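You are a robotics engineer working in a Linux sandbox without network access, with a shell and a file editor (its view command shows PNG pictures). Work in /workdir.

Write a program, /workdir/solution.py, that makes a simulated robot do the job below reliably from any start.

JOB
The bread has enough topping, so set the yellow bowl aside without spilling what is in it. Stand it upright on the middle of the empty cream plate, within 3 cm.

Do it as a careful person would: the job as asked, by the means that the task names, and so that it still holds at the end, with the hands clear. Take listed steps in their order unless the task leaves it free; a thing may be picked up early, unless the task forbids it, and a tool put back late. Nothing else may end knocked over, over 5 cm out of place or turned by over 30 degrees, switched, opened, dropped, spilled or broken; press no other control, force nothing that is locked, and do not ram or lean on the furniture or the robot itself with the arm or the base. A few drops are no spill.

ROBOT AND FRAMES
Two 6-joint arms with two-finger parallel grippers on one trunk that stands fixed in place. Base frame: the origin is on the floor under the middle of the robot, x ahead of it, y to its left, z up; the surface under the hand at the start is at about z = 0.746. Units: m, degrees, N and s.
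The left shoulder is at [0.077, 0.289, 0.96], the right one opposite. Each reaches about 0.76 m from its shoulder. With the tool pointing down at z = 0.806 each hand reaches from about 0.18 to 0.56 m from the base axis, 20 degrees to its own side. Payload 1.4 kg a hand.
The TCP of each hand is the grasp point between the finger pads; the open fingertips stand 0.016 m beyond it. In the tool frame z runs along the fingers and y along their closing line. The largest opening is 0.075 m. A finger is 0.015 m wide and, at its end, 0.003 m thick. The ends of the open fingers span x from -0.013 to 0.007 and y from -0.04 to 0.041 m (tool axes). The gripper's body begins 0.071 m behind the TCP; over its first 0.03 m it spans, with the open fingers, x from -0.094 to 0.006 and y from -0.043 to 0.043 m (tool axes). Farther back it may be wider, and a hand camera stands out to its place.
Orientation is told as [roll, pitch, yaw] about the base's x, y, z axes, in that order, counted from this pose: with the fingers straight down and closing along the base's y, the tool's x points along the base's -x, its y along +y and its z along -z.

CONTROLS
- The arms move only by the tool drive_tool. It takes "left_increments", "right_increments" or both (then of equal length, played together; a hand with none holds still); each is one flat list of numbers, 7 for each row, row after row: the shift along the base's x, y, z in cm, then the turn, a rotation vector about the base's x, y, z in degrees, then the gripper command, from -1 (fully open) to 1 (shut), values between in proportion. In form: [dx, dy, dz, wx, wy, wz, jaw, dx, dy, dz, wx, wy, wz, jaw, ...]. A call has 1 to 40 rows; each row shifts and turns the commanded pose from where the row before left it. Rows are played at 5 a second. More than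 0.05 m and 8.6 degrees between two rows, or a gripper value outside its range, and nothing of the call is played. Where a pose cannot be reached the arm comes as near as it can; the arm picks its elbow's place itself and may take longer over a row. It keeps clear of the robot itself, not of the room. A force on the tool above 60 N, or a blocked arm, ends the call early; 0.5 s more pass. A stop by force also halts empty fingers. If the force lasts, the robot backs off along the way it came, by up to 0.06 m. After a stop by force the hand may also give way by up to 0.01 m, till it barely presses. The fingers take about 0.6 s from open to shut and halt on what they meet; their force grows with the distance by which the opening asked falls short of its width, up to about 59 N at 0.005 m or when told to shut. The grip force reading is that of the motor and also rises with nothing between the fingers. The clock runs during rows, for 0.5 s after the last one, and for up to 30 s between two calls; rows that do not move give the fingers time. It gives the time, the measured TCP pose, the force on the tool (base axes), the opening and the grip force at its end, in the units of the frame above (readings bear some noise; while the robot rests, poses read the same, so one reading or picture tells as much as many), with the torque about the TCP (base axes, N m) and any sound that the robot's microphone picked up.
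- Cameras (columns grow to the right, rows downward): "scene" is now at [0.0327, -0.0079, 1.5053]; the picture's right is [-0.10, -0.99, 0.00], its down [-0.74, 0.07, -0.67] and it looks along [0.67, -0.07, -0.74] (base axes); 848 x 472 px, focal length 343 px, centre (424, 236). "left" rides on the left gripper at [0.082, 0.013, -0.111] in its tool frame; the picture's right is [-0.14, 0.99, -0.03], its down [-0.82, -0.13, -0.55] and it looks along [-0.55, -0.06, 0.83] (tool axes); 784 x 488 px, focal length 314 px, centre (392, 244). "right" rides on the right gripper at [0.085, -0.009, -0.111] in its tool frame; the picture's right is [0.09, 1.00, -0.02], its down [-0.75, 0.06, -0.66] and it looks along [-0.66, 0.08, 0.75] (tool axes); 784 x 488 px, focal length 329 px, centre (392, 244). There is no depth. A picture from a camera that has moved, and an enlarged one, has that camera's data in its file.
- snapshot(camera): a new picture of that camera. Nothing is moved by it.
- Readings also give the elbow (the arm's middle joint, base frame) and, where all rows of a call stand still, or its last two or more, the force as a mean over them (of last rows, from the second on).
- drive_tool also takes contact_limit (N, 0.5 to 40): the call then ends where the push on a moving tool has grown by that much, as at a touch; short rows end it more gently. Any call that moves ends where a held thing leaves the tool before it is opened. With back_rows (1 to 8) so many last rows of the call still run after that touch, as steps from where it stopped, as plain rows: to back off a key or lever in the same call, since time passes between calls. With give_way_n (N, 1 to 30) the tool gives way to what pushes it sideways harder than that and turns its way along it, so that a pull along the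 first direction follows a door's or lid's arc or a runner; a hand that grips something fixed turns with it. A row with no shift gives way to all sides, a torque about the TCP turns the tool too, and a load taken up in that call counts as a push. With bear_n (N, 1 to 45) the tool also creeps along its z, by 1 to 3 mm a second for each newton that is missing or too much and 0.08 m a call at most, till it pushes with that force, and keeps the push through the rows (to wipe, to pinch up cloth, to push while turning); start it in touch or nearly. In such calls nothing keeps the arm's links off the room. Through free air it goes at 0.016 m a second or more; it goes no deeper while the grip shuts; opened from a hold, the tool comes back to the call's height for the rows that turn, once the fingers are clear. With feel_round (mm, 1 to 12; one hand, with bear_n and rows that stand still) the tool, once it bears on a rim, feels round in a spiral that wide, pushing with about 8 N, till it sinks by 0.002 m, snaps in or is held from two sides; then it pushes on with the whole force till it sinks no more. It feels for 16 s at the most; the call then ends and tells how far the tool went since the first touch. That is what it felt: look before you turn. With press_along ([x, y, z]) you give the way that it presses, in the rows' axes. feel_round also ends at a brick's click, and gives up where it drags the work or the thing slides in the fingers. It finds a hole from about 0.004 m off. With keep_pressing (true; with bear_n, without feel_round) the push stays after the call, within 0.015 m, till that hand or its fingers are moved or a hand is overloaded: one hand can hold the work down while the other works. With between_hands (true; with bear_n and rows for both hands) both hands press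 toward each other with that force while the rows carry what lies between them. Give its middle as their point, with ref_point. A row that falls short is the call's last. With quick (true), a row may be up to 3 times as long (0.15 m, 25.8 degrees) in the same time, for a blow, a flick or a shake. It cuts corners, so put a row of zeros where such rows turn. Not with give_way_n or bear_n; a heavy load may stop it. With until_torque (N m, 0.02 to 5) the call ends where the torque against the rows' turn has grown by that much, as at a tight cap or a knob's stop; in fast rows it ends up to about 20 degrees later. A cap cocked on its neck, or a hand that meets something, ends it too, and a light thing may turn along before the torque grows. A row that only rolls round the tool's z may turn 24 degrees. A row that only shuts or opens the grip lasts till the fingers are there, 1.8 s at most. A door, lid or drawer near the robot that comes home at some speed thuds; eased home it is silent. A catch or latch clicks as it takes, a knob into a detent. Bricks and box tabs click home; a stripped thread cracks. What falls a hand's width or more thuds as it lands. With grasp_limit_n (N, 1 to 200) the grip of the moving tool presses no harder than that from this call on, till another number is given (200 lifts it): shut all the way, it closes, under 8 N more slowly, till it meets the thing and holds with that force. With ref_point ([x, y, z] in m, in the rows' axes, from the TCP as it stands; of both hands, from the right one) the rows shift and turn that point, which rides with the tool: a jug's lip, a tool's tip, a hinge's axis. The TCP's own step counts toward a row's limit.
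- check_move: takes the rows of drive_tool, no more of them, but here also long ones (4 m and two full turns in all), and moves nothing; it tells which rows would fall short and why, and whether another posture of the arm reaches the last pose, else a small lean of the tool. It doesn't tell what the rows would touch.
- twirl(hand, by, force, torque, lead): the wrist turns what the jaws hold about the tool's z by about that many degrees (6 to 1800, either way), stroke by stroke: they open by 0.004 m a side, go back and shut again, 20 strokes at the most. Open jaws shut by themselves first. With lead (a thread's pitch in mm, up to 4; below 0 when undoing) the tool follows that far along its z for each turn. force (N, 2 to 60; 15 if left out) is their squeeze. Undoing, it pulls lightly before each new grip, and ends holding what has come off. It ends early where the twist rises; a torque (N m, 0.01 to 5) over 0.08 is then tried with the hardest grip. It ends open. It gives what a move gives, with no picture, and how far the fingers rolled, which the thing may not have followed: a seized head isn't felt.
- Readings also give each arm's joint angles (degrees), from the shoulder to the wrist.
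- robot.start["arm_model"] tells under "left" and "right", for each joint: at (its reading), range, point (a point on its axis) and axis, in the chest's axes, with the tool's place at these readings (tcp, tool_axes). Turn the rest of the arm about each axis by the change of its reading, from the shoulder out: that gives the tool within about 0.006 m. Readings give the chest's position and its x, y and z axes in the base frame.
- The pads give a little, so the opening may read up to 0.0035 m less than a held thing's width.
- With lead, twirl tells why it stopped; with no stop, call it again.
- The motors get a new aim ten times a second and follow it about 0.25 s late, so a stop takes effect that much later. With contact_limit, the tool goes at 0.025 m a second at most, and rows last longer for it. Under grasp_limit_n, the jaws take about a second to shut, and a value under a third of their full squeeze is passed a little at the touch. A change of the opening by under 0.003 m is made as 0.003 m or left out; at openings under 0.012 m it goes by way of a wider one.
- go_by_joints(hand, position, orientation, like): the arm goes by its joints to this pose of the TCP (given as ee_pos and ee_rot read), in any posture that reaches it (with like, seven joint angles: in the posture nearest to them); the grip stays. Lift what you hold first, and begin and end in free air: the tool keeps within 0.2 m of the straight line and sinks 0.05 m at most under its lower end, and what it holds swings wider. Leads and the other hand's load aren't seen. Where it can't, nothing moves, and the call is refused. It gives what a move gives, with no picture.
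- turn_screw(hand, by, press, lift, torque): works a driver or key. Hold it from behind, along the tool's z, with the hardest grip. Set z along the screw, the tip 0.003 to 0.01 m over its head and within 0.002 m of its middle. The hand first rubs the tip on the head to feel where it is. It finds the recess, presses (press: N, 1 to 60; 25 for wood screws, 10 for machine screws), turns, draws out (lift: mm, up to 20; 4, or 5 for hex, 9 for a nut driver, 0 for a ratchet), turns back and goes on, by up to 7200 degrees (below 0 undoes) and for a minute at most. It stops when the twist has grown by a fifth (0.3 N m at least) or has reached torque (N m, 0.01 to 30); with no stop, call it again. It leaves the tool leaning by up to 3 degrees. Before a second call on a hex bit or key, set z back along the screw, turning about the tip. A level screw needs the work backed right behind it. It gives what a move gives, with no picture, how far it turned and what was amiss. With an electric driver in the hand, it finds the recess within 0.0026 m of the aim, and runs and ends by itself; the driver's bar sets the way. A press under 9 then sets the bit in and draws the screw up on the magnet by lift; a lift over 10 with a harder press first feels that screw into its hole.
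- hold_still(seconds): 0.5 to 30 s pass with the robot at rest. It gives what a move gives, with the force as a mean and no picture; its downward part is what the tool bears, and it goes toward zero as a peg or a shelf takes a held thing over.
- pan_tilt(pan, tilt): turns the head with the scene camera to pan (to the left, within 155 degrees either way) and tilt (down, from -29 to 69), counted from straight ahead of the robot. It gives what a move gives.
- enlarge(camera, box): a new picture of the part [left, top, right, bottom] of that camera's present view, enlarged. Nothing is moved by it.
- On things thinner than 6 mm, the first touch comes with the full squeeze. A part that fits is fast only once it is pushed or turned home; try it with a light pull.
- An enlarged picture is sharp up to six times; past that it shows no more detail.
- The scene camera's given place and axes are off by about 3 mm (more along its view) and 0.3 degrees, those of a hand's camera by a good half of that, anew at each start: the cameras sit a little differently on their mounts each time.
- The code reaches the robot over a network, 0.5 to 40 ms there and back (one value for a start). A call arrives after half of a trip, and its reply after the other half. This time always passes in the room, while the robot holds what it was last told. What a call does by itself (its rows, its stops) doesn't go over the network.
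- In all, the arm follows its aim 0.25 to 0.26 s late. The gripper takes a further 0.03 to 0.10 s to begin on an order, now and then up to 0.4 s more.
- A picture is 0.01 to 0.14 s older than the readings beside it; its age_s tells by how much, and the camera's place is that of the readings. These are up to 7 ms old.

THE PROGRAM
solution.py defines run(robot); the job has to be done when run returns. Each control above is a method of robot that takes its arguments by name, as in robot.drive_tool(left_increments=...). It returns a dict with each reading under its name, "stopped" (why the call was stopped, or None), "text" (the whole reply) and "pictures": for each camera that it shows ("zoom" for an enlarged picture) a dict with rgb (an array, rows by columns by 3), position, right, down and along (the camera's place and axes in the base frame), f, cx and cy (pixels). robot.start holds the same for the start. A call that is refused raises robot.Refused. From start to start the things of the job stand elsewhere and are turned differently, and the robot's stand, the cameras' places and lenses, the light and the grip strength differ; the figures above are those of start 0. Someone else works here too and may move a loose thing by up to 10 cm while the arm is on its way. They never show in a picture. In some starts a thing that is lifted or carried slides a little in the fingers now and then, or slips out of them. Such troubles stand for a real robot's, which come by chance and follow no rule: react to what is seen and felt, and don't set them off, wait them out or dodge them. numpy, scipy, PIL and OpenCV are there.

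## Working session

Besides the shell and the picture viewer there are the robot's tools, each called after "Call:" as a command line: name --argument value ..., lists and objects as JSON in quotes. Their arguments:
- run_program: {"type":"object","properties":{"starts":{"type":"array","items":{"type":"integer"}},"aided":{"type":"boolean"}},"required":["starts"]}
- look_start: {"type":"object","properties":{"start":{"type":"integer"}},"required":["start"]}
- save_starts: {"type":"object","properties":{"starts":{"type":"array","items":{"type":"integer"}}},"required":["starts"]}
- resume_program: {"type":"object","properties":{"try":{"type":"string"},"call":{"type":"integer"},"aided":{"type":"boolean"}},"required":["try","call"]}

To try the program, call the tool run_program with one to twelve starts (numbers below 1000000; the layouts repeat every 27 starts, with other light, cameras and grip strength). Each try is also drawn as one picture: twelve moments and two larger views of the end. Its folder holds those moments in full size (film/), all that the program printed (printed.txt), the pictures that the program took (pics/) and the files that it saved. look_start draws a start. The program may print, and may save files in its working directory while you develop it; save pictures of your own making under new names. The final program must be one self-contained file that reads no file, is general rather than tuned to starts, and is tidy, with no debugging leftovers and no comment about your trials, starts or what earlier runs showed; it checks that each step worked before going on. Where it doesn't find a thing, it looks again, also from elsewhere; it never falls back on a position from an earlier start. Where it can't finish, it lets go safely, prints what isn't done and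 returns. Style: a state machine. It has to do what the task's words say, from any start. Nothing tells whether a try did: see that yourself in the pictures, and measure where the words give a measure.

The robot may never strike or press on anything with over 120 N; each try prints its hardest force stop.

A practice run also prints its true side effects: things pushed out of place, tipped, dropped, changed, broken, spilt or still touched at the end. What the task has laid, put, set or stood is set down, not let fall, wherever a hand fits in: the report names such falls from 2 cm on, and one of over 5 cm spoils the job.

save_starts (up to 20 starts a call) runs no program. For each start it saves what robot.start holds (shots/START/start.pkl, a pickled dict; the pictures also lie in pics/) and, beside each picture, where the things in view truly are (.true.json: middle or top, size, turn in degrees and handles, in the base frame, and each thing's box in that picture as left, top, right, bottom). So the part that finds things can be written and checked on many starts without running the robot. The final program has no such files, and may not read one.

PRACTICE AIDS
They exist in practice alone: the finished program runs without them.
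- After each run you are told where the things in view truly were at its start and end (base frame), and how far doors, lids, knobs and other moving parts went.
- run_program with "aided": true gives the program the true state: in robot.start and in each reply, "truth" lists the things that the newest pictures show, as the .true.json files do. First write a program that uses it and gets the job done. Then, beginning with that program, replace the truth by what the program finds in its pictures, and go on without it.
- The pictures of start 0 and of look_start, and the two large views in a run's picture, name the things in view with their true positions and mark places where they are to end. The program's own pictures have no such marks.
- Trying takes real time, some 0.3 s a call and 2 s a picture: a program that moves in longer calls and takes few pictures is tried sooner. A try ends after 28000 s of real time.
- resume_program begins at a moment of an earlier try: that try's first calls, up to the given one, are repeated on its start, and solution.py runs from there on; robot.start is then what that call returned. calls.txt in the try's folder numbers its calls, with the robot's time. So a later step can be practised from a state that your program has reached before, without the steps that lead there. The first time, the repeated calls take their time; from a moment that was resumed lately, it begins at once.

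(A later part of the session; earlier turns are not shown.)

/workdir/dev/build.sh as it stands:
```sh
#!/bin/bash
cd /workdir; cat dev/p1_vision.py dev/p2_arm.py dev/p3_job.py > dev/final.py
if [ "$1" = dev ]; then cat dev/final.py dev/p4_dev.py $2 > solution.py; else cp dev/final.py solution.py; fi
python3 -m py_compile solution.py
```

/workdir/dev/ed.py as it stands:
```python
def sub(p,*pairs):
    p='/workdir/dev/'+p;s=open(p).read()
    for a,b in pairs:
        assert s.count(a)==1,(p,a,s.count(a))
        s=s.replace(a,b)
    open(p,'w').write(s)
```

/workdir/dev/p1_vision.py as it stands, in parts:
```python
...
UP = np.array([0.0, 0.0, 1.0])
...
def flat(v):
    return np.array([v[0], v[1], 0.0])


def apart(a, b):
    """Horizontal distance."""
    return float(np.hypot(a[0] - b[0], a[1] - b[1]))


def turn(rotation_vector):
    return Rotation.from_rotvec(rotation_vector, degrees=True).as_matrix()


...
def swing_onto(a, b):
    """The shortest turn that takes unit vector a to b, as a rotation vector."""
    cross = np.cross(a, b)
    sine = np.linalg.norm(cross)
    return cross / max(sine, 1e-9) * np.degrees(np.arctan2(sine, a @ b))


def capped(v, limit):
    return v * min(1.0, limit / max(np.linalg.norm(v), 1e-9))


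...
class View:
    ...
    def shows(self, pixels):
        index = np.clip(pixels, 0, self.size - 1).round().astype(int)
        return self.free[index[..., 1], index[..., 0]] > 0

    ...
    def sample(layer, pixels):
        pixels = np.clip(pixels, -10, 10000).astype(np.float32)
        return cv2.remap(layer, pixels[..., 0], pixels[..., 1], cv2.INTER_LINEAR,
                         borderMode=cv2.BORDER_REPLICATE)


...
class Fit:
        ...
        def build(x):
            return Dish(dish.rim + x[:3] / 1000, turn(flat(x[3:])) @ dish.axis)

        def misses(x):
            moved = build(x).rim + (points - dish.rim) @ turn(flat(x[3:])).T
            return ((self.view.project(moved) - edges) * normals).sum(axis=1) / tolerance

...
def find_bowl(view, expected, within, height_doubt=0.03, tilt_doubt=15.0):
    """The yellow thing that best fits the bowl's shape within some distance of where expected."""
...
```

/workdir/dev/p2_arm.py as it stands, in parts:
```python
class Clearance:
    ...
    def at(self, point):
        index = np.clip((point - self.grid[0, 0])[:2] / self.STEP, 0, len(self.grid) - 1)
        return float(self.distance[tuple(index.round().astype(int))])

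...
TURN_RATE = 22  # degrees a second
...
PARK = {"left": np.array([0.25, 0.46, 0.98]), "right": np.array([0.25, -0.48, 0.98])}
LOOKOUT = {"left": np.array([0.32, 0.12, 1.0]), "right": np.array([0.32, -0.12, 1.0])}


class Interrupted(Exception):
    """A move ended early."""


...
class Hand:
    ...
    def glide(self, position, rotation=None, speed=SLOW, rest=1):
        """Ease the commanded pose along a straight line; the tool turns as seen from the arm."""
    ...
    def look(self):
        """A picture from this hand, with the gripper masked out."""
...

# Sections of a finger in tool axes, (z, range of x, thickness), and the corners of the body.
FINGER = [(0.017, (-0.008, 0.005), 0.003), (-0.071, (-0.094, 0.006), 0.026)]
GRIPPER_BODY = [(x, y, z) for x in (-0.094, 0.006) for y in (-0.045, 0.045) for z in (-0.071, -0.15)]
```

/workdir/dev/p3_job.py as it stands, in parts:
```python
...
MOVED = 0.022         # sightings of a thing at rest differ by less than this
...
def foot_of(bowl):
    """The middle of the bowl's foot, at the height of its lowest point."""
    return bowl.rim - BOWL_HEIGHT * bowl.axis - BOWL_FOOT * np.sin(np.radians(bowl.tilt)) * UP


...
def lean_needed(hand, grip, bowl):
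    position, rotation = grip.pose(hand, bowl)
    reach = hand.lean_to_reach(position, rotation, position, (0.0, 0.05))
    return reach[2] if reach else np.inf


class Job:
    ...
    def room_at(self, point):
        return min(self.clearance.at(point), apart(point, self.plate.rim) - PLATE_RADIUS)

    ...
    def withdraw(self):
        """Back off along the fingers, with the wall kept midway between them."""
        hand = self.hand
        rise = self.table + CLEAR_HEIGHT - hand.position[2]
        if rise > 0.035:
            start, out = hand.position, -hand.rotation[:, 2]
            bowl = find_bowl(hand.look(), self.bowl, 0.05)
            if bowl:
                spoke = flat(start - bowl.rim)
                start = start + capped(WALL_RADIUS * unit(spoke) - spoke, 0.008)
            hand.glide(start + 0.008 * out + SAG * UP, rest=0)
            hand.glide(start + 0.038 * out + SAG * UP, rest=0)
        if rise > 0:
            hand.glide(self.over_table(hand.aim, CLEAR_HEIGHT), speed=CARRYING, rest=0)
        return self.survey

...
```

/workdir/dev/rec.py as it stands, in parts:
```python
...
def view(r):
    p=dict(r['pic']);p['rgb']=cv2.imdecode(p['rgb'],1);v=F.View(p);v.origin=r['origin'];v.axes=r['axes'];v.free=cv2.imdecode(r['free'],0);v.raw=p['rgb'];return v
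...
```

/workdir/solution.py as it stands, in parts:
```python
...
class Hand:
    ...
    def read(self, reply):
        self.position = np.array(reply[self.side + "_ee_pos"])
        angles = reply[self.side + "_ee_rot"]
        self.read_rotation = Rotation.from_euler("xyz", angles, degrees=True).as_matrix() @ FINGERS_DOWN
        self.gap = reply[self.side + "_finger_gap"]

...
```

Call:
run_program --starts '[83,270,278,281,283,300,301,302,277,279]' --aided true

```text
start 83: the program ran to its end; ended at 115 s after 94 calls; force stops 0; side effects: none; picture: runs/034_start83/film.png
truly, at the start (base frame, m): yellow bowl middle [0.523, -0.219, 0.766], turned -74.0 degrees; plate middle [0.571, 0.198, 0.751], turned 83.0 degrees; chocolate chip middle [0.49, -0.239, 0.758], turned -111.0 degrees; chocolate chip middle [0.502, -0.246, 0.764], turned -10.0 degrees; chocolate chip middle [0.497, -0.235, 0.755], turned -3.0 degrees; chocolate chip middle [0.494, -0.216, 0.751], turned -35.0 degrees; chocolate chip middle [0.506, -0.237, 0.76], turned 82.0 degrees; chocolate chip middle [0.496, -0.227, 0.751], turned -170.0 degrees; chocolate chip middle [0.503, -0.209, 0.751], turned -9.0 degrees; chocolate chip middle [0.502, -0.249, 0.754], turned 106.0 degrees; chocolate chip middle [0.512, -0.19, 0.752], turned -18.0 degrees; chocolate chip middle [0.51, -0.237, 0.75], turned -114.0 degrees; chocolate chip middle [0.516, -0.232, 0.751], turned -16.0 degrees; chocolate chip middle [0.519, -0.219, 0.751], turned -163.0 degrees; chocolate chip middle [0.52, -0.243, 0.753], turned 171.0 degrees; chocolate chip middle [0.528, -0.201, 0.75], turned -74.0 degrees
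truly, at the end (base frame, m): yellow bowl middle [0.575, 0.193, 0.777], turned 27.0 degrees; plate middle [0.571, 0.198, 0.751], turned 83.0 degrees
The bowl stands 41.9 cm from the plate's middle.
The bowl stands 32.3 cm from the plate's middle.
The bowl stands 0.9 cm from the plate's middle.
Done: the bowl stands upright on the middle of the plate, and no spill is seen.

start 270: the program ran to its end; ended at 70 s after 51 calls; force stops 0; side effects: none; picture: runs/034_start270/film.png
truly, at the start (base frame, m): yellow bowl middle [0.645, -0.184, 0.771], turned 133.0 degrees; plate middle [0.603, 0.014, 0.756], turned -97.0 degrees; chocolate chip middle [0.651, -0.15, 0.769], turned -162.0 degrees; chocolate chip middle [0.645, -0.169, 0.755], turned -169.0 degrees; chocolate chip middle [0.652, -0.159, 0.765], turned -70.0 degrees; chocolate chip middle [0.65, -0.148, 0.759], turned -46.0 degrees; chocolate chip middle [0.649, -0.162, 0.755], turned 93.0 degrees; chocolate chip middle [0.649, -0.182, 0.755], turned 45.0 degrees; chocolate chip middle [0.65, -0.202, 0.755], turned 133.0 degrees
truly, at the end (base frame, m): yellow bowl middle [0.605, 0.017, 0.781], turned 111.0 degrees; plate middle [0.603, 0.014, 0.756], turned -97.0 degrees
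The bowl stands 20.2 cm from the plate's middle.
The bowl stands 0.7 cm from the plate's middle.
Done: the bowl stands upright on the middle of the plate, and no spill is seen.

start 278: the program ran to its end; ended at 56 s after 52 calls; force stops 0; side effects: none; picture: runs/034_start278/film.png
truly, at the start (base frame, m): yellow bowl middle [0.557, -0.059, 0.777], turned 45.0 degrees; plate middle [0.561, 0.158, 0.761], turned 154.0 degrees
truly, at the end (base frame, m): yellow bowl middle [0.565, 0.155, 0.787], turned 42.0 degrees; plate middle [0.561, 0.158, 0.761], turned 154.0 degrees; pink bowl middle [0.562, 0.672, 0.777], turned -65.0 degrees
The bowl stands 21.7 cm from the plate's middle.
The bowl stands 0.8 cm from the plate's middle.
Done: the bowl stands upright on the middle of the plate, and no spill is seen.

start 281: the program ran to its end; ended at 51 s after 47 calls; force stops 0; side effects: none; picture: runs/034_start281/film.png
truly, at the start (base frame, m): yellow bowl middle [0.515, -0.135, 0.783], turned 15.0 degrees; plate middle [0.531, 0.13, 0.768], turned -71.0 degrees; chocolate chip middle [0.515, -0.139, 0.768], turned -73.0 degrees; chocolate chip middle [0.536, -0.13, 0.768], turned -23.0 degrees; chocolate chip middle [0.528, -0.142, 0.768], turned 73.0 degrees; chocolate chip middle [0.505, -0.155, 0.768], turned 80.0 degrees; chocolate chip middle [0.54, -0.139, 0.771], turned -99.0 degrees; chocolate chip middle [0.548, -0.134, 0.768], turned 84.0 degrees; chocolate chip middle [0.533, -0.149, 0.767], turned -25.0 degrees; chocolate chip middle [0.534, -0.153, 0.777], turned 172.0 degrees; chocolate chip middle [0.512, -0.164, 0.768], turned 55.0 degrees; chocolate chip middle [0.545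, -0.148, 0.768], turned -64.0 degrees; chocolate chip middle [0.543, -0.156, 0.781], turned 80.0 degrees; chocolate chip middle [0.531, -0.161, 0.772], turned 87.0 degrees; chocolate chip middle [0.523, -0.163, 0.768], turned -80.0 degrees; chocolate chip middle [0.545, -0.156, 0.771], turned -164.0 degrees
truly, at the end (base frame, m): yellow bowl middle [0.541, 0.126, 0.794], turned 41.0 degrees; plate middle [0.531, 0.13, 0.768], turned -71.0 degrees
The bowl stands 26.5 cm from the plate's middle.
The bowl stands 1.4 cm from the plate's middle.
Done: the bowl stands upright on the middle of the plate, and no spill is seen.

start 283: the program ran to its end; ended at 68 s after 53 calls; force stops 0; side effects: none; picture: runs/034_start283/film.png
truly, at the start (base frame, m): yellow bowl middle [0.437, -0.121, 0.769], turned -6.0 degrees; plate middle [0.588, 0.194, 0.754], turned 48.0 degrees; chocolate chip middle [0.406, -0.121, 0.754], turned 50.0 degrees; chocolate chip middle [0.42, -0.135, 0.754], turned 59.0 degrees; chocolate chip middle [0.423, -0.146, 0.754], turned 34.0 degrees; chocolate chip middle [0.421, -0.11, 0.753], turned -6.0 degrees; chocolate chip middle [0.447, -0.144, 0.763], turned 150.0 degrees; chocolate chip middle [0.454, -0.15, 0.767], turned 58.0 degrees; chocolate chip middle [0.443, -0.159, 0.761], turned -43.0 degrees; chocolate chip middle [0.442, -0.151, 0.758], turned 66.0 degrees; chocolate chip middle [0.434, -0.149, 0.754], turned -102.0 degrees; chocolate chip middle [0.435, -0.125, 0.753], turned -95.0 degrees; chocolate chip middle [0.439, -0.103, 0.753], turned -65.0 degrees; chocolate chip middle [0.446, -0.132, 0.753], turned 52.0 degrees; chocolate chip middle [0.443, -0.115, 0.753], turned -10.0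 degrees; chocolate chip middle [0.448, -0.14, 0.753], turned -46.0 degrees
truly, at the end (base frame, m): yellow bowl middle [0.592, 0.191, 0.779], turned 44.0 degrees; plate middle [0.588, 0.194, 0.754], turned 48.0 degrees
The bowl stands 34.8 cm from the plate's middle.
The bowl stands 0.6 cm from the plate's middle.
Done: the bowl stands upright on the middle of the plate, and no spill is seen.

start 300: the program ran to its end; ended at 104 s after 90 calls; force stops 0; side effects: none; picture: runs/034_start300/film.png
truly, at the start (base frame, m): yellow bowl middle [0.564, -0.134, 0.777], turned -151.0 degrees; plate middle [0.621, 0.206, 0.761], turned -67.0 degrees; chocolate chip middle [0.569, -0.112, 0.762], turned -86.0 degrees; chocolate chip middle [0.589, -0.116, 0.762], turned -94.0 degrees; chocolate chip middle [0.562, -0.142, 0.761], turned -154.0 degrees; chocolate chip middle [0.573, -0.15, 0.761], turned 150.0 degrees
truly, at the end (base frame, m): yellow bowl middle [0.621, 0.198, 0.787], turned -40.0 degrees; plate middle [0.621, 0.206, 0.761], turned -67.0 degrees
The bowl stands 34.4 cm from the plate's middle.
The bowl stands 28.3 cm from the plate's middle.
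The bowl stands 0.7 cm from the plate's middle.
Done: the bowl stands upright on the middle of the plate, and no spill is seen.

start 301: the program ran to its end; ended at 106 s after 89 calls; force stops 0; side effects: none; picture: runs/034_start301/film.png
truly, at the start (base frame, m): yellow bowl middle [0.476, -0.155, 0.776], turned -175.0 degrees; plate middle [0.624, 0.153, 0.76], turned 164.0 degrees; chocolate chip middle [0.453, -0.13, 0.773], turned -110.0 degrees; chocolate chip middle [0.462, -0.119, 0.767], turned 148.0 degrees; chocolate chip middle [0.45, -0.129, 0.763], turned 6.0 degrees; chocolate chip middle [0.458, -0.126, 0.761], turned 66.0 degrees; chocolate chip middle [0.461, -0.135, 0.77], turned -18.0 degrees; chocolate chip middle [0.473, -0.127, 0.76], turned 90.0 degrees; chocolate chip middle [0.461, -0.139, 0.76], turned 145.0 degrees; chocolate chip middle [0.484, -0.127, 0.761], turned -135.0 degrees; chocolate chip middle [0.464, -0.146, 0.76], turned -117.0 degrees; chocolate chip middle [0.49, -0.138, 0.76], turned -110.0 degrees; chocolate chip middle [0.477, -0.151, 0.76], turned 97.0 degrees; chocolate chip middle [0.478, -0.173, 0.76], turned 126.0 degrees; chocolate chip middle [0.471, -0.162, 0.76], turned -178.0 degrees; chocolate chip middle [0.506, -0.149, 0.761], turned -118.0 degrees
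truly, at the end (base frame, m): yellow bowl middle [0.624, 0.145, 0.786], turned 64.0 degrees; plate middle [0.624, 0.153, 0.76], turned 164.0 degrees; pink bowl middle [0.526, 0.651, 0.776], turned -91.0 degrees
The bowl stands 34.1 cm from the plate's middle.
The bowl stands 31.0 cm from the plate's middle.
The bowl stands 0.8 cm from the plate's middle.
Done: the bowl stands upright on the middle of the plate, and no spill is seen.

start 302: the program ran to its end; ended at 110 s after 93 calls; force stops 0; side effects: none; picture: runs/034_start302/film.png
truly, at the start (base frame, m): yellow bowl middle [0.516, -0.128, 0.777], turned 135.0 degrees; plate middle [0.529, 0.233, 0.762], turned 14.0 degrees; chocolate chip middle [0.521, -0.093, 0.775], turned -160.0 degrees; chocolate chip middle [0.519, -0.091, 0.765], turned -44.0 degrees; chocolate chip middle [0.512, -0.096, 0.762], turned 56.0 degrees; chocolate chip middle [0.507, -0.105, 0.765], turned 21.0 degrees; chocolate chip middle [0.522, -0.103, 0.771], turned -69.0 degrees; chocolate chip middle [0.535, -0.094, 0.769], turned 98.0 degrees; chocolate chip middle [0.519, -0.105, 0.762], turned 95.0 degrees; chocolate chip middle [0.531, -0.101, 0.766], turned -153.0 degrees; chocolate chip middle [0.515, -0.113, 0.762], turned -167.0 degrees; chocolate chip middle [0.536, -0.107, 0.762], turned 40.0 degrees; chocolate chip middle [0.52, -0.126, 0.762], turned 47.0 degrees; chocolate chip middle [0.543, -0.116, 0.762], turned 175.0 degrees; chocolate chip middle [0.503, -0.14, 0.762], turned 76.0 degrees; chocolate chip middle [0.538, -0.127, 0.762], turned -160.0 degrees
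truly, at the end (base frame, m): yellow bowl middle [0.519, 0.229, 0.788], turned 31.0 degrees; plate middle [0.525, 0.233, 0.762], turned 14.0 degrees; chocolate chip middle [0.51, 0.247, 0.772], turned -35.0 degrees; chocolate chip middle [0.501, 0.231, 0.772], turned 26.0 degrees; chocolate chip middle [0.521, 0.242, 0.772], turned 13.0 degrees; chocolate chip middle [0.495, 0.211, 0.773], turned 92.0 degrees; chocolate chip middle [0.533, 0.247, 0.772], turned -25.0 degrees; chocolate chip middle [0.52, 0.229, 0.772], turned -63.0 degrees; chocolate chip middle [0.53, 0.235, 0.772], turned 92.0 degrees; chocolate chip middle [0.51, 0.214, 0.773], turned 84.0 degrees; chocolate chip middle [0.545, 0.246, 0.772], turned 153.0 degrees; chocolate chip middle [0.523, 0.217, 0.772], turned 26.0 degrees; chocolate chip middle [0.539, 0.236, 0.772], turned -84.0 degrees; chocolate chip middle [0.534, 0.228, 0.772], turned -19.0 degrees; chocolate chip middle [0.515, 0.204, 0.772], turned 76.0 degrees; chocolate chip middle [0.533, 0.218, 0.773], turned 154.0 degrees
The bowl stands 36.0 cm from the plate's middle.
The bowl stands 31.8 cm from the plate's middle.
The bowl stands 0.6 cm from the plate's middle.
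Done: the bowl stands upright on the middle of the plate, and no spill is seen.

start 277: the program ran to its end; ended at 116 s after 95 calls; force stops 0; side effects: none; picture: runs/034_start277/film.png
truly, at the start (base frame, m): yellow bowl middle [0.524, -0.278, 0.773], turned -135.0 degrees; plate middle [0.638, 0.091, 0.758], turned 76.0 degrees; chocolate chip middle [0.537, -0.29, 0.758], turned 166.0 degrees
truly, at the end (base frame, m): yellow bowl middle [0.649, 0.088, 0.784], turned 80.0 degrees; plate middle [0.638, 0.091, 0.758], turned 76.0 degrees; pink bowl middle [0.608, 0.584, 0.773], turned -76.0 degrees
The bowl stands 38.5 cm from the plate's middle.
The bowl stands 26.7 cm from the plate's middle.
The bowl stands 1.5 cm from the plate's middle.
Done: the bowl stands upright on the middle of the plate, and no spill is seen.

start 279: the program ran to its end; ended at 112 s after 94 calls; force stops 0; side effects: none; picture: runs/034_start279/film.png
truly, at the start (base frame, m): yellow bowl middle [0.576, -0.148, 0.776], turned 138.0 degrees; plate middle [0.511, 0.204, 0.761], turned 53.0 degrees; chocolate chip middle [0.698, 0.004, 0.767], turned 162.0 degrees; chocolate chip middle [0.711, 0.02, 0.778], turned -159.0 degrees; chocolate chip middle [0.7, -0.007, 0.767], turned -87.0 degrees
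truly, at the end (base frame, m): yellow bowl middle [0.511, 0.194, 0.787], turned 38.0 degrees; plate middle [0.511, 0.204, 0.761], turned 53.0 degrees; pink bowl middle [0.516, 0.678, 0.776], turned -141.0 degrees; chocolate chip middle [0.498, 0.212, 0.771], turned -25.0 degrees; chocolate chip middle [0.492, 0.193, 0.771], turned 35.0 degrees; chocolate chip middle [0.509, 0.208, 0.771], turned 30.0 degrees; chocolate chip middle [0.52, 0.217, 0.772], turned -7.0 degrees; chocolate chip middle [0.518, 0.201, 0.771], turned 93.0 degrees; chocolate chip middle [0.491, 0.175, 0.772], turned 109.0 degrees; chocolate chip middle [0.527, 0.208, 0.771], turned -94.0 degrees; chocolate chip middle [0.537, 0.213, 0.772], turned 129.0 degrees; chocolate chip middle [0.513, 0.188, 0.771], turned -56.0 degrees; chocolate chip middle [0.525, 0.197, 0.771], turned -18.0 degrees; chocolate chip middle [0.506, 0.176, 0.772], turned 96.0 degrees; chocolate chip middle [0.538, 0.202, 0.771], turned -55.0 degrees; chocolate chip middle [0.526, 0.188, 0.772], turned 160.0 degrees
The bowl stands 35.6 cm from the plate's middle.
The bowl stands 25.6 cm from the plate's middle.
The bowl stands 0.8 cm from the plate's middle.
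Done: the bowl stands upright on the middle of the plate, and no spill is seen.
```

```bash
cd /workdir && python3 dev/brief.py '034*' | cut -c1-260; awk '/^ALIGN/{f=1} f' runs/034_start302/log.txt | grep -v "chips\|HELD" | cut -c1-150 | head -40
```

```text
034_start270
   r(1,60,22)>22T sk-1.,-0.3,0.3 PIN z773t4d24 z797t2d24 z796t2d24 z808t1d24 ALI z808t1 LOW z788t2d23 td6:[2,0,10] WIT z781t0
034_start277
   r(1,120,22)>0F sk1.,0.3,-0.3 PIN z774t1!4/8d17 z804t2d18 z804t2d18 z807t2d18 LOW z784t2d17 td7:[6,6,10] WIT z773t0
   l(1,90,22)>22T sk-0.2,-1.,-0.1 PIN z774t3d17 z806t2d18 z809t2d18 z820t2d18 ALI z820t2 LOW z803t2d18 td10:[3,-2,12] WIT z784t0
034_start278
   l(1,30,15)>15T sk1.8,3.2,0.2 PIN z777t1!5/14d18 z804t6d20 z803t2d20 z806t2d19 ALI z806t2 LOW z803t1d19 td8:[4,-3,11] WIT z787t0
034_start279
   r(1,60,15)>0F sk-1.1,-3.7,-0.5 PIN z777t2!2/14d19 z803t2d19 z813t4d19 z813t4d19 LOW z795t4d19 td9:[6,3,11] WIT z776t0
   l(1,90,22)>22T sk-1.1,-0.8,0.3 PIN z777t1!6/14d17 z808t2d18 z810t2d18 z812t2d18 ALI z812t2 LOW z804t2d17 td9:[8,-4,11] WIT z787t0
034_start281
   r(-1,30,28)>28T sk1.4,-0.5,-0.6 PIN z784t1!7/14d17 z811t2d18 z821t1d17 z820t1d17 ALI z820t1 LOW z806t1d17 td7:[2,3,13] WIT z794t0
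034_start283
   l(-1,15,15)>15T sk1.4,-4.2,0.5 PIN z769t1!3/14d17 z796t3d18 z798t1d18 z799t1d17 z810t0d17 ALI z810t0 LOW z794t0d17 td8:[3,-1,11] WIT z779t0
034_start300
   r(1,90,22)>90F sk0.1,1.3,0.3 PIN z777t0d17 z806t3d18 z805t2d18 LOW z790t1d18 td7:[4,-1,11] WIT z777t0
   l(-1,90,22)>22T sk-1.9,1.5,0.5 PIN z777t1d19 z809t4d21 z802t4d20 z808t3d21 z812t3d20 ALI z812t3 LOW z799t3d20 td7:[4,-1,12] WIT z787t0
034_start301
   r(1,105,15)>0F sk0.3,2.8,0.5 PIN z776t2d21 z799t4!0/14d22 z803t6d22 LOW z784t5d21 td5:[5,5,11] WIT z776t0
   l(1,60,15)>15T sk-1.2,-0.6,0.2 PIN z776t1!5/14d17 z806t2d18 z800t4!0/14d16 z808t3d16 z816t2d16 ALI z816t2 LOW z800t2d15 td8:[2,-3,12] WIT z786t0
034_start302
   r(1,75,15)>0F sk0.7,1.8,0.2 PIN z778t2!4/14d17 z807t1d17 z807t3d17 LOW z789t2d16 td7:[6,5,11] WIT z777t0
   l(1,75,15)>15T sk-0.9,-1.2,0. PIN z778t2d21 z806t5d22 z812t2d22 z814t2d22 z814t2d22 ALI z814t2 LOW z809t2d22 td10:[8,-3,11] WIT z788t0
034_start83
   r(-1,120,15)>90F sk-0.1,-1.5,0.3 PIN z767t2!5/14d18 z803t5d18 z800t1d19 z799t2d19 LOW z782t0d18 td8:[1,2,12] WIT z766t0
   l(-1,15,15)>15T sk-0.8,-1.2,0.5 PIN z767t1!1/14d16 z795t2d17 z798t1d17 z798t1d17 z808t0d16 ALI z808t0 LOW z793t0d16 td8:[2,0,11] WIT z777t0
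ALIGN
  #67 snapshot left |  bowl [511, 233, 814] t2 y31.0 | plate [529, 233, 762] t0 y14.0
      find_bowl [513, 233, 831] t2.1 s0.68/0.78
  #68 snapshot scene |  bowl [511, 233, 814] t2 y31.0 | plate [529, 233, 762] t0 y14.0
  #69 enlarge scene |  bowl [511, 233, 814] t2 y31.0 | plate [529, 233, 762] t0 y14.0
      plate_rims [516, 233, 783] t0.2 s0.51/0.62
      plate_rims 
LOWER
  #70 89.9 l n4 p [464, 231, 804] lag [-1, -1, 3] F [0, 0, 1] gap 0.0067 27.3 q [117, 15, 77, -72] 
  #71 snapshot left |  bowl [514, 233, 809] t2 y31.0 | plate [529, 233, 762] t0 y14.0
      find_bowl [516, 233, 826] t0.3 s0.68/0.78
  #72 90.8 l n1 p [463, 232, 799] lag [-3, -1, 1] F [0, 0, 2] gap 0.0067 27.9 q [117, 15, 77, -72] 
TOUCH_DOWN
  #73 91.5 l n1 p [464, 232, 797] lag [-1, -1, 2] F [0, 0, 1] gap 0.0067 27.8 q [117, 14, 77, -72] 
  #74 92.2 l n1 p [464, 232, 793] lag [-1, -1, 1] F [0, 0, 1] gap 0.0067 28.3 q [117, 14, 77, -72] 
  #75 93.0 l n1 p [464, 232, 791] lag [-2, -1, 2] F [0, 0, 1] gap 0.0067 27.9 q [117, 13, 77, -72] 
  #76 93.7 l n1 p [463, 231, 787] lag [-2, -1, 1] F [3, 0, 0] gap 0.0067 27.6 q [118, 12, 77, -72] 
  #77 94.4 l n1 p [464, 232, 784] lag [-2, -1, 2] F [1, -1, 1] gap 0.0067 28.0 q [118, 12, 77, -72] 
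  #78 95.2 l n1 p [465, 231, 783] lag [0, -1, 3] F [0, 0, 2] gap 0.0067 28.3 q [118, 11, 77, -72] 
  #79 95.9 l n1 p [468, 230, 783] lag [2, -2, 6] F [0, 0, 2] gap 0.0067 27.8 q [118, 10, 77, -72] 
  #80 96.7 l n1 p [471, 230, 782] lag [5, -2, 8] F [0, -1, 3] gap 0.0067 28.0 q [118, 9, 77, -72] 
  #81 97.4 l n1 p [474, 230, 782] lag [8, -3, 11] F [0, 0, 5] gap 0.0067 27.0 q [118, 8, 77, -72] 
  #82 98.1 l n1 p [474, 230, 782] lag [8, -3, 4] F [3, -2, -1] gap 0.0067 27.7 q [118, 8, 77, -72] 
RELEASE
  #83 99.2 l n2 p [471, 230, 781] lag [6, -3, 3] F [1, 0, 0] gap 0.0125 0.1 q [118, 9, 77, -72] 
  #84 100.2 l n2 p [471, 230, 781] lag [5, -3, 3] F [0, -1, 0] gap 0.0226 0.1 q [118, 9, 77, -72] 
WITHDRAW
  #85 snapshot left |  bowl [522, 229, 788] t0 y32.0 | plate [528, 233, 762] t0 y14.0
      find_bowl [525, 229, 804] t1.8 s0.82/0.90
  #86 101.3 l n2 p [465, 232, 787] lag [-3, 0, -8] F [0, -1, -3] gap 0.0226 0.1 q [116, 13, 77, -72] 
  #87 102.6 l n4 p [461, 239, 817] lag [3, -2, -3] F [6, -1, -3] gap 0.0226 0.1 q [117, 18, 77, -74] 
  #88 103.9 l n4 p [455, 241, 869] lag [-3, -1, -8] F [2, -1, -3] gap 0.0226 0.0 q [112, 30, 77, -74] 
SURVEY
  #89 108.9 l n22 p [251, 458, 980] lag [1, -2, 0] F [-2, -2, -2] gap 0.0226 0.0 q [101, 77, 90, -34] 
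  #90 snapshot scene |  bowl [519, 229, 788] t0 y31.0 | plate [525, 233, 762] t0 y14.0
      find_bowl [517, 235, 809] t2.1 s0.73/1.00
  #91 enlarge scene |  bowl [519, 229, 788] t0 y31.0 | plate [525, 233, 762] t0 y14.0
      find_bowl [508, 230, 823] t0.4 s0.94/1.00
  #92 enlarge scene |  bowl [519, 229, 788] t0 y31.0 | plate [525, 233, 762] t0 y14.0
      plate_rims [517, 237, 774] t1.3 s0.51/0.63
```

```bash
cd /workdir && dev/build.sh && wc -l solution.py && awk 'length>105{print FILENAME": "FNR": "length": "$0}' solution.py; python3 -m pyflakes solution.py 2>&1 | head; python3 - <<'E'
import re,ast,collections
s=open('/workdir/solution.py').read();t=ast.parse(s)
names=set()
for n in ast.walk(t):
    if isinstance(n,(ast.FunctionDef,ast.ClassDef)): names.add(n.name)
    if isinstance(n,ast.Name) and isinstance(n.ctx,ast.Store): names.add(n.id)
    if isinstance(n,ast.Attribute) and isinstance(n.ctx,ast.Store): names.add(n.attr)
    if isinstance(n,ast.arg): names.add(n.arg)
loads={n.id for n in ast.walk(t) if isinstance(n,ast.Name) and isinstance(n.ctx,ast.Load)}|{n.attr for n in ast.walk(t) if isinstance(n,ast.Attribute) and isinstance(n.ctx,ast.Load)}
print('unused',names-loads)
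print(re.findall(r'.*(?:truth|trial|start \d|earlier|debug|open\().*',s))
E
```

```text
985 solution.py
solution.py: 173: 110:         fall = (view.sample(layer, inner) - view.sample(layer, outer)) * view.shows(inner) * view.shows(outer)
solution.py: 307: 108:         return view.sample(view.rgb, pixels).mean(axis=-1)[free], view.sample(view.yellowness, pixels)[free]
solution.py: 463: 107:                 self.aim, self.aim_rotation = self.aim + step[:3] / 100, turn(step[3:]) @ self.aim_rotation
solution.py: 471: 111:         seconds = max(np.linalg.norm(position - self.aim) / speed, (np.linalg.norm(twist) + sweep) / TURN_RATE)
solution.py: 705: 107:         return sum(min([bare.at(spot)] + [apart(spot, old) for old in old_spots]) > 0.02 for spot in spots)
solution.py: 741: 106:             extra = 2 + 0.01 * abs(put.around - first.pick.around) + lean_needed(first.hand, put, waiting)
solution.py: 750: 115:             return 10 * min(self.room_at(place), 0.11) - 3 * max(stretch, 0.54) - 0.5 * apart(place, self.bowl.rim)
solution.py: 799: 106:             print(f"Not fully done: the bowl is in place, but {self.spilled} chip(s) seem to be spilled.")
solution.py: 891: 106:         middle = np.mean([plate.rim for plate in sightings if apart(plate.rim, best.rim) < MOVED], axis=0)
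solution.py: 917: 107:             hand.glide(hand.aim + capped(flat(self.place - foot_of(self.bowl)), 0.01) - 0.003 * UP, rest=0)
python3.13: No module named pyflakes
unused {'shade', '__lt__', '_', '__init__'}
['            trial, miss = build(x), misses(x)', '            known = [*swing_onto(trial.axis, self.prior.axis) / self.tilt_doubt,', '                     (trial.rim[2] - self.prior.rim[2]) / self.height_doubt]']
```

```bash
cd /workdir && cat > /tmp/e.py <<'E'
import sys;sys.path.insert(0,'/workdir/dev')
from ed import sub
sub('p1_vision.py',
('''        fall = (view.sample(layer, inner) - view.sample(layer, outer)) * view.shows(inner) * view.shows(outer)
''','''        fall = view.sample(layer, inner) - view.sample(layer, outer)
        fall *= view.shows(inner) & view.shows(outer)
'''),
('''        return view.sample(view.rgb, pixels).mean(axis=-1)[free], view.sample(view.yellowness, pixels)[free]
''','''        brightness = view.sample(view.rgb, pixels).mean(axis=-1)
        return brightness[free], view.sample(view.yellowness, pixels)[free]
'''),
('''            trial, miss = build(x), misses(x)
            known = [*swing_onto(trial.axis, self.prior.axis) / self.tilt_doubt,
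                     (trial.rim[2] - self.prior.rim[2]) / self.height_doubt]
''','''            guess, miss = build(x), misses(x)
            known = [*swing_onto(guess.axis, self.prior.axis) / self.tilt_doubt,
                     (guess.rim[2] - self.prior.rim[2]) / self.height_doubt]
'''))
sub('p2_arm.py',
('''                self.aim, self.aim_rotation = self.aim + step[:3] / 100, turn(step[3:]) @ self.aim_rotation
''','''                self.aim = self.aim + step[:3] / 100
                self.aim_rotation = turn(step[3:]) @ self.aim_rotation
'''),
('''        seconds = max(np.linalg.norm(position - self.aim) / speed, (np.linalg.norm(twist) + sweep) / TURN_RATE)
''','''        seconds = max(np.linalg.norm(position - self.aim) / speed,
                      (np.linalg.norm(twist) + sweep) / TURN_RATE)
'''),
('''

# Sections of a finger in tool axes, (z, range of x, thickness), and the corners of the body.
FINGER = [(0.017, (-0.008, 0.005), 0.003), (-0.071, (-0.094, 0.006), 0.026)]
GRIPPER_BODY = [(x, y, z) for x in (-0.094, 0.006) for y in (-0.045, 0.045) for z in (-0.071, -0.15)]
''',''),
('''LOOKOUT = {"left": np.array([0.32, 0.12, 1.0]), "right": np.array([0.32, -0.12, 1.0])}
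''','''LOOKOUT = {"left": np.array([0.32, 0.12, 1.0]), "right": np.array([0.32, -0.12, 1.0])}

# Sections of a finger in tool axes, (z, range of x, thickness), and the corners of the body.
FINGER = [(0.017, (-0.008, 0.005), 0.003), (-0.071, (-0.094, 0.006), 0.026)]
GRIPPER_BODY = list(product((-0.094, 0.006), (-0.045, 0.045), (-0.071, -0.15)))
'''))
sub('p3_job.py',
('''        return sum(min([bare.at(spot)] + [apart(spot, old) for old in old_spots]) > 0.02 for spot in spots)
''','''        return sum(bare.at(spot) > 0.02 and all(apart(spot, old) > 0.02 for old in old_spots)
                   for spot in spots)
'''),
('''            extra = 2 + 0.01 * abs(put.around - first.pick.around) + lean_needed(first.hand, put, waiting)
''','''            turning = abs(put.around - first.pick.around)
            extra = 2 + 0.01 * turning + lean_needed(first.hand, put, waiting)
'''),
('''            return 10 * min(self.room_at(place), 0.11) - 3 * max(stretch, 0.54) - 0.5 * apart(place, self.bowl.rim)
''','''            room = min(self.room_at(place), 0.11)
            return 10 * room - 3 * max(stretch, 0.54) - 0.5 * apart(place, self.bowl.rim)
'''),
('''print(f"Not fully done: the bowl is in place, but {self.spilled} chip(s) seem to be spilled.")''','''print(f"Not fully done: the bowl is in place, but {self.spilled} chip(s) seem spilled.")'''),
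('''        middle = np.mean([plate.rim for plate in sightings if apart(plate.rim, best.rim) < MOVED], axis=0)
''','''        agreeing = [plate.rim for plate in sightings if apart(plate.rim, best.rim) < MOVED]
        middle = np.mean(agreeing, axis=0)
'''),
('''            hand.glide(hand.aim + capped(flat(self.place - foot_of(self.bowl)), 0.01) - 0.003 * UP, rest=0)
''','''            centring = capped(flat(self.place - foot_of(self.bowl)), 0.01)
            hand.glide(hand.aim + centring - 0.003 * UP, rest=0)
'''),
('''            bowl = find_bowl(hand.look(), self.bowl, 0.05)
''','''            bowl = self.bowl and find_bowl(hand.look(), self.bowl, 0.05)
'''))
E
python3 /tmp/e.py && dev/build.sh && awk 'length>105{print FNR": "length}' solution.py; grep -n -B4 -A3 -- '--- the job' solution.py; tail -5 solution.py; grep -c _log solution.py
```

```text
531-        if np.linalg.norm(self.position - PARK[self.side]) > 0.04:
532-            self.glide(PARK[self.side], FINGERS_DOWN, FAST, rest=0)
533-
534-
535:# ---------------------------------------------------------------- the job
536-
537-PINCH_DEPTH = 0.018   # of the TCP under the rim: deep, yet clear of the chips on the bowl's floor
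538-LEAST_DEPTH = 0.008   # a hold that has slid to less than this is taken anew
        print(f"Not done: the bowl is not confirmed on the middle of the plate; {self.trouble}.")


def run(robot):
    Job(robot).run()
0
```

Call:
run_program --starts '[112,120]'

```text
start 112: the program ran to its end; ended at 110 s after 94 calls; force stops 0; side effects: none; picture: runs/035_start112/film.png
truly, at the start (base frame, m): yellow bowl middle [0.476, -0.155, 0.776], turned -175.0 degrees; plate middle [0.624, 0.153, 0.76], turned 164.0 degrees; chocolate chip middle [0.462, -0.119, 0.767], turned 148.0 degrees; chocolate chip middle [0.453, -0.13, 0.773], turned -110.0 degrees; chocolate chip middle [0.45, -0.129, 0.763], turned 6.0 degrees; chocolate chip middle [0.458, -0.126, 0.761], turned 66.0 degrees; chocolate chip middle [0.461, -0.135, 0.77], turned -18.0 degrees; chocolate chip middle [0.473, -0.127, 0.76], turned 90.0 degrees; chocolate chip middle [0.484, -0.127, 0.761], turned -135.0 degrees; chocolate chip middle [0.461, -0.139, 0.76], turned 145.0 degrees; chocolate chip middle [0.464, -0.146, 0.76], turned -117.0 degrees; chocolate chip middle [0.49, -0.138, 0.76], turned -110.0 degrees; chocolate chip middle [0.477, -0.151, 0.76], turned 97.0 degrees; chocolate chip middle [0.506, -0.149, 0.761], turned -118.0 degrees; chocolate chip middle [0.471, -0.162, 0.76], turned -178.0 degrees; chocolate chip middle [0.493, -0.163, 0.76], turned -175.0 degrees
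truly, at the end (base frame, m): yellow bowl middle [0.626, 0.151, 0.786], turned 44.0 degrees; plate middle [0.624, 0.153, 0.76], turned 164.0 degrees; pink bowl middle [0.526, 0.651, 0.776], turned -91.0 degrees
The bowl stands 34.1 cm from the plate's middle.
The bowl stands 30.6 cm from the plate's middle.
The bowl stands 0.4 cm from the plate's middle.
Done: the bowl stands upright on the middle of the plate, and no spill is seen.

start 120: the program ran to its end; ended at 98 s after 88 calls; force stops 0; side effects: none; picture: runs/035_start120/film.png
truly, at the start (base frame, m): yellow bowl middle [0.507, -0.279, 0.785], turned 9.0 degrees; plate middle [0.532, 0.157, 0.769], turned 163.0 degrees; chocolate chip middle [0.5, -0.307, 0.77], turned 48.0 degrees; chocolate chip middle [0.523, -0.315, 0.776], turned -28.0 degrees; chocolate chip middle [0.512, -0.307, 0.769], turned -87.0 degrees; chocolate chip middle [0.519, -0.307, 0.773], turned 80.0 degrees; chocolate chip middle [0.523, -0.299, 0.779], turned 165.0 degrees; chocolate chip middle [0.532, -0.303, 0.782], turned 73.0 degrees; chocolate chip middle [0.519, -0.287, 0.769], turned 67.0 degrees; chocolate chip middle [0.535, -0.295, 0.769], turned -71.0 degrees; chocolate chip middle [0.531, -0.286, 0.772], turned -106.0 degrees; chocolate chip middle [0.528, -0.276, 0.769], turned -30.0 degrees; chocolate chip middle [0.54, -0.282, 0.77], turned 77.0 degrees
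truly, at the end (base frame, m): yellow bowl middle [0.536, 0.154, 0.795], turned 30.0 degrees; plate middle [0.539, 0.155, 0.769], turned 163.0 degrees; pink bowl middle [0.613, 0.575, 0.785], turned -65.0 degrees; chocolate chip middle [0.527, 0.17, 0.78], turned -25.0 degrees
The bowl stands 43.6 cm from the plate's middle.
The bowl stands 26.2 cm from the plate's middle.
The bowl stands 0.0 cm from the plate's middle.
Done: the bowl stands upright on the middle of the plate, and no spill is seen.
```

Call:
run_program --starts '[14,15,16,17,18,19,20]'

```text
start 14: the program ran to its end; ended at 61 s after 53 calls; force stops 0; side effects: none; picture: runs/036_start14/film.png
truly, at the start (base frame, m): yellow bowl middle [0.568, -0.051, 0.778], turned -9.0 degrees; plate middle [0.497, 0.227, 0.763], turned -144.0 degrees
truly, at the end (base frame, m): yellow bowl middle [0.507, 0.221, 0.789], turned 30.0 degrees; plate middle [0.499, 0.227, 0.763], turned -144.0 degrees; chocolate chip middle [0.503, 0.235, 0.773], turned -24.0 degrees; chocolate chip middle [0.494, 0.218, 0.773], turned -10.0 degrees; chocolate chip middle [0.508, 0.224, 0.773], turned 11.0 degrees; chocolate chip middle [0.514, 0.231, 0.773], turned 30.0 degrees; chocolate chip middle [0.524, 0.238, 0.774], turned -18.0 degrees; chocolate chip middle [0.502, 0.209, 0.774], turned 21.0 degrees; chocolate chip middle [0.519, 0.221, 0.773], turned 43.0 degrees; chocolate chip middle [0.535, 0.238, 0.775], turned -48.0 degrees; chocolate chip middle [0.495, 0.193, 0.774], turned 92.0 degrees; chocolate chip middle [0.529, 0.228, 0.774], turned 102.0 degrees; chocolate chip middle [0.516, 0.21, 0.773], turned -88.0 degrees; chocolate chip middle [0.508, 0.198, 0.774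], turned 55.0 degrees; chocolate chip middle [0.54, 0.23, 0.775], turned 170.0 degrees; chocolate chip middle [0.528, 0.216, 0.774], turned -106.0 degrees
The bowl stands 28.7 cm from the plate's middle.
The bowl stands 1.1 cm from the plate's middle.
Done: the bowl stands upright on the middle of the plate, and no spill is seen.

start 15: the program ran to its end; ended at 115 s after 94 calls; force stops 0; side effects: none; picture: runs/036_start15/film.png
truly, at the start (base frame, m): yellow bowl middle [0.534, -0.268, 0.771], turned 148.0 degrees; plate middle [0.533, 0.151, 0.756], turned 33.0 degrees; chocolate chip middle [0.543, -0.285, 0.756], turned 148.0 degrees; chocolate chip middle [0.52, -0.248, 0.759], turned 34.0 degrees; chocolate chip middle [0.562, -0.281, 0.757], turned -155.0 degrees; chocolate chip middle [0.535, -0.242, 0.765], turned -55.0 degrees; chocolate chip middle [0.523, -0.238, 0.756], turned 69.0 degrees; chocolate chip middle [0.531, -0.234, 0.769], turned -147.0 degrees; chocolate chip middle [0.529, -0.232, 0.759], turned -31.0 degrees; chocolate chip middle [0.556, -0.262, 0.756], turned -147.0 degrees; chocolate chip middle [0.696, -0.067, 0.762], turned 157.0 degrees
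truly, at the end (base frame, m): yellow bowl middle [0.538, 0.156, 0.782], turned 27.0 degrees; plate middle [0.533, 0.151, 0.756], turned 33.0 degrees; pink bowl middle [0.562, 0.637, 0.771], turned -54.0 degrees
The bowl stands 41.8 cm from the plate's middle.
The bowl stands 26.2 cm from the plate's middle.
The bowl stands 0.9 cm from the plate's middle.
Done: the bowl stands upright on the middle of the plate, and no spill is seen.

start 16: the program ran to its end; ended at 95 s after 87 calls; force stops 0; side effects: none; picture: runs/036_start16/film.png
truly, at the start (base frame, m): yellow bowl middle [0.503, -0.177, 0.773], turned 25.0 degrees; plate middle [0.569, 0.135, 0.758], turned 70.0 degrees; chocolate chip middle [0.477, -0.193, 0.758], turned 82.0 degrees; chocolate chip middle [0.505, -0.206, 0.758], turned 65.0 degrees; chocolate chip middle [0.496, -0.198, 0.758], turned 90.0 degrees; chocolate chip middle [0.506, -0.169, 0.757], turned 22.0 degrees; chocolate chip middle [0.516, -0.202, 0.758], turned -70.0 degrees; chocolate chip middle [0.528, -0.206, 0.765], turned -12.0 degrees; chocolate chip middle [0.523, -0.2, 0.762], turned 97.0 degrees; chocolate chip middle [0.523, -0.168, 0.758], turned -13.0 degrees; chocolate chip middle [0.504, -0.181, 0.757], turned -63.0 degrees; chocolate chip middle [0.524, -0.191, 0.767], turned -179.0 degrees; chocolate chip middle [0.517, -0.181, 0.757], turned 83.0 degrees; chocolate chip middle [0.528, -0.176, 0.76], turned -89.0 degrees; chocolate chip middle [0.534, -0.193, 0.771], turned 90.0 degrees; chocolate chip middle [0.535, -0.171, 0.758], turned 94.0 degrees
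truly, at the end (base frame, m): yellow bowl middle [0.578, 0.13, 0.783], turned 54.0 degrees; plate middle [0.569, 0.135, 0.758], turned 70.0 degrees
The bowl stands 31.7 cm from the plate's middle.
The bowl stands 25.7 cm from the plate's middle.
The bowl stands 1.3 cm from the plate's middle.
Done: the bowl stands upright on the middle of the plate, and no spill is seen.

start 17: the program ran to its end; ended at 67 s after 53 calls; force stops 0; side effects: none; picture: runs/036_start17/film.png
truly, at the start (base frame, m): yellow bowl middle [0.566, -0.085, 0.765], turned -54.0 degrees; plate middle [0.642, 0.14, 0.75], turned 104.0 degrees; chocolate chip middle [0.542, -0.115, 0.757], turned -91.0 degrees; chocolate chip middle [0.547, -0.109, 0.754], turned 18.0 degrees; chocolate chip middle [0.556, -0.118, 0.763], turned 11.0 degrees; chocolate chip middle [0.556, -0.108, 0.759], turned 102.0 degrees; chocolate chip middle [0.559, -0.106, 0.75], turned -94.0 degrees; chocolate chip middle [0.564, -0.117, 0.75], turned -133.0 degrees; chocolate chip middle [0.564, -0.099, 0.75], turned 4.0 degrees; chocolate chip middle [0.562, -0.086, 0.75], turned -142.0 degrees; chocolate chip middle [0.571, -0.109, 0.753], turned -168.0 degrees; chocolate chip middle [0.564, -0.066, 0.75], turned -54.0 degrees; chocolate chip middle [0.578, -0.115, 0.75], turned 15.0 degrees; chocolate chip middle [0.574, -0.086, 0.75], turned -58.0 degrees; chocolate chip middle [0.578, -0.102, 0.75], turned -92.0 degrees; chocolate chip middle [0.58, -0.074, 0.75], turned -113.0 degrees
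truly, at the end (base frame, m): yellow bowl middle [0.651, 0.143, 0.776], turned -12.0 degrees; plate middle [0.642, 0.14, 0.75], turned 104.0 degrees
The bowl stands 23.8 cm from the plate's middle.
The bowl stands 1.4 cm from the plate's middle.
Done: the bowl stands upright on the middle of the plate, and no spill is seen.

start 18: the program ran to its end; ended at 169 s after 141 calls; force stops 0; side effects: none; picture: runs/036_start18/film.png
truly, at the start (base frame, m): yellow bowl middle [0.663, -0.098, 0.766], turned 93.0 degrees; plate middle [0.567, 0.139, 0.75], turned -114.0 degrees; chocolate chip middle [0.662, -0.077, 0.75], turned 54.0 degrees; chocolate chip middle [0.667, -0.099, 0.75], turned 4.0 degrees; chocolate chip middle [0.669, -0.066, 0.751], turned 162.0 degrees; chocolate chip middle [0.672, -0.087, 0.75], turned 151.0 degrees; chocolate chip middle [0.68, -0.112, 0.751], turned 158.0 degrees; chocolate chip middle [0.684, -0.084, 0.76], turned -111.0 degrees
truly, at the end (base frame, m): yellow bowl middle [0.568, 0.131, 0.776], turned 40.0 degrees; plate middle [0.567, 0.139, 0.75], turned -114.0 degrees
The bowl stands 25.5 cm from the plate's middle.
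The bowl stands 20.5 cm from the plate's middle.
The bowl stands 2.2 cm from the plate's middle.
The bowl stands 0.8 cm from the plate's middle.
Done: the bowl stands upright on the middle of the plate, and no spill is seen.

start 19: the program ran to its end; ended at 98 s after 90 calls; force stops 0; side effects: none; picture: runs/036_start19/film.png
truly, at the start (base frame, m): yellow bowl middle [0.615, -0.142, 0.775], turned 35.0 degrees; plate middle [0.535, 0.166, 0.759], turned -39.0 degrees
truly, at the end (base frame, m): yellow bowl middle [0.54, 0.164, 0.785], turned 28.0 degrees; plate middle [0.538, 0.165, 0.759], turned -39.0 degrees; chocolate chip middle [0.53, 0.182, 0.77], turned -27.0 degrees; chocolate chip middle [0.521, 0.165, 0.77], turned 28.0 degrees
The bowl stands 31.6 cm from the plate's middle.
The bowl stands 20.6 cm from the plate's middle.
The bowl stands 0.3 cm from the plate's middle.
Done: the bowl stands upright on the middle of the plate, and no spill is seen.

start 20: the program ran to its end; ended at 63 s after 51 calls; force stops 0; side effects: none; picture: runs/036_start20/film.png
truly, at the start (base frame, m): yellow bowl middle [0.593, -0.178, 0.783], turned 79.0 degrees; plate middle [0.528, 0.142, 0.768], turned 7.0 degrees
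truly, at the end (base frame, m): yellow bowl middle [0.537, 0.126, 0.793], turned 113.0 degrees; plate middle [0.528, 0.142, 0.768], turned 7.0 degrees; chocolate chip middle [0.509, 0.142, 0.779], turned 109.0 degrees
The bowl stands 32.4 cm from the plate's middle.
The bowl stands 1.8 cm from the plate's middle.
Done: the bowl stands upright on the middle of the plate, and no spill is seen.
```

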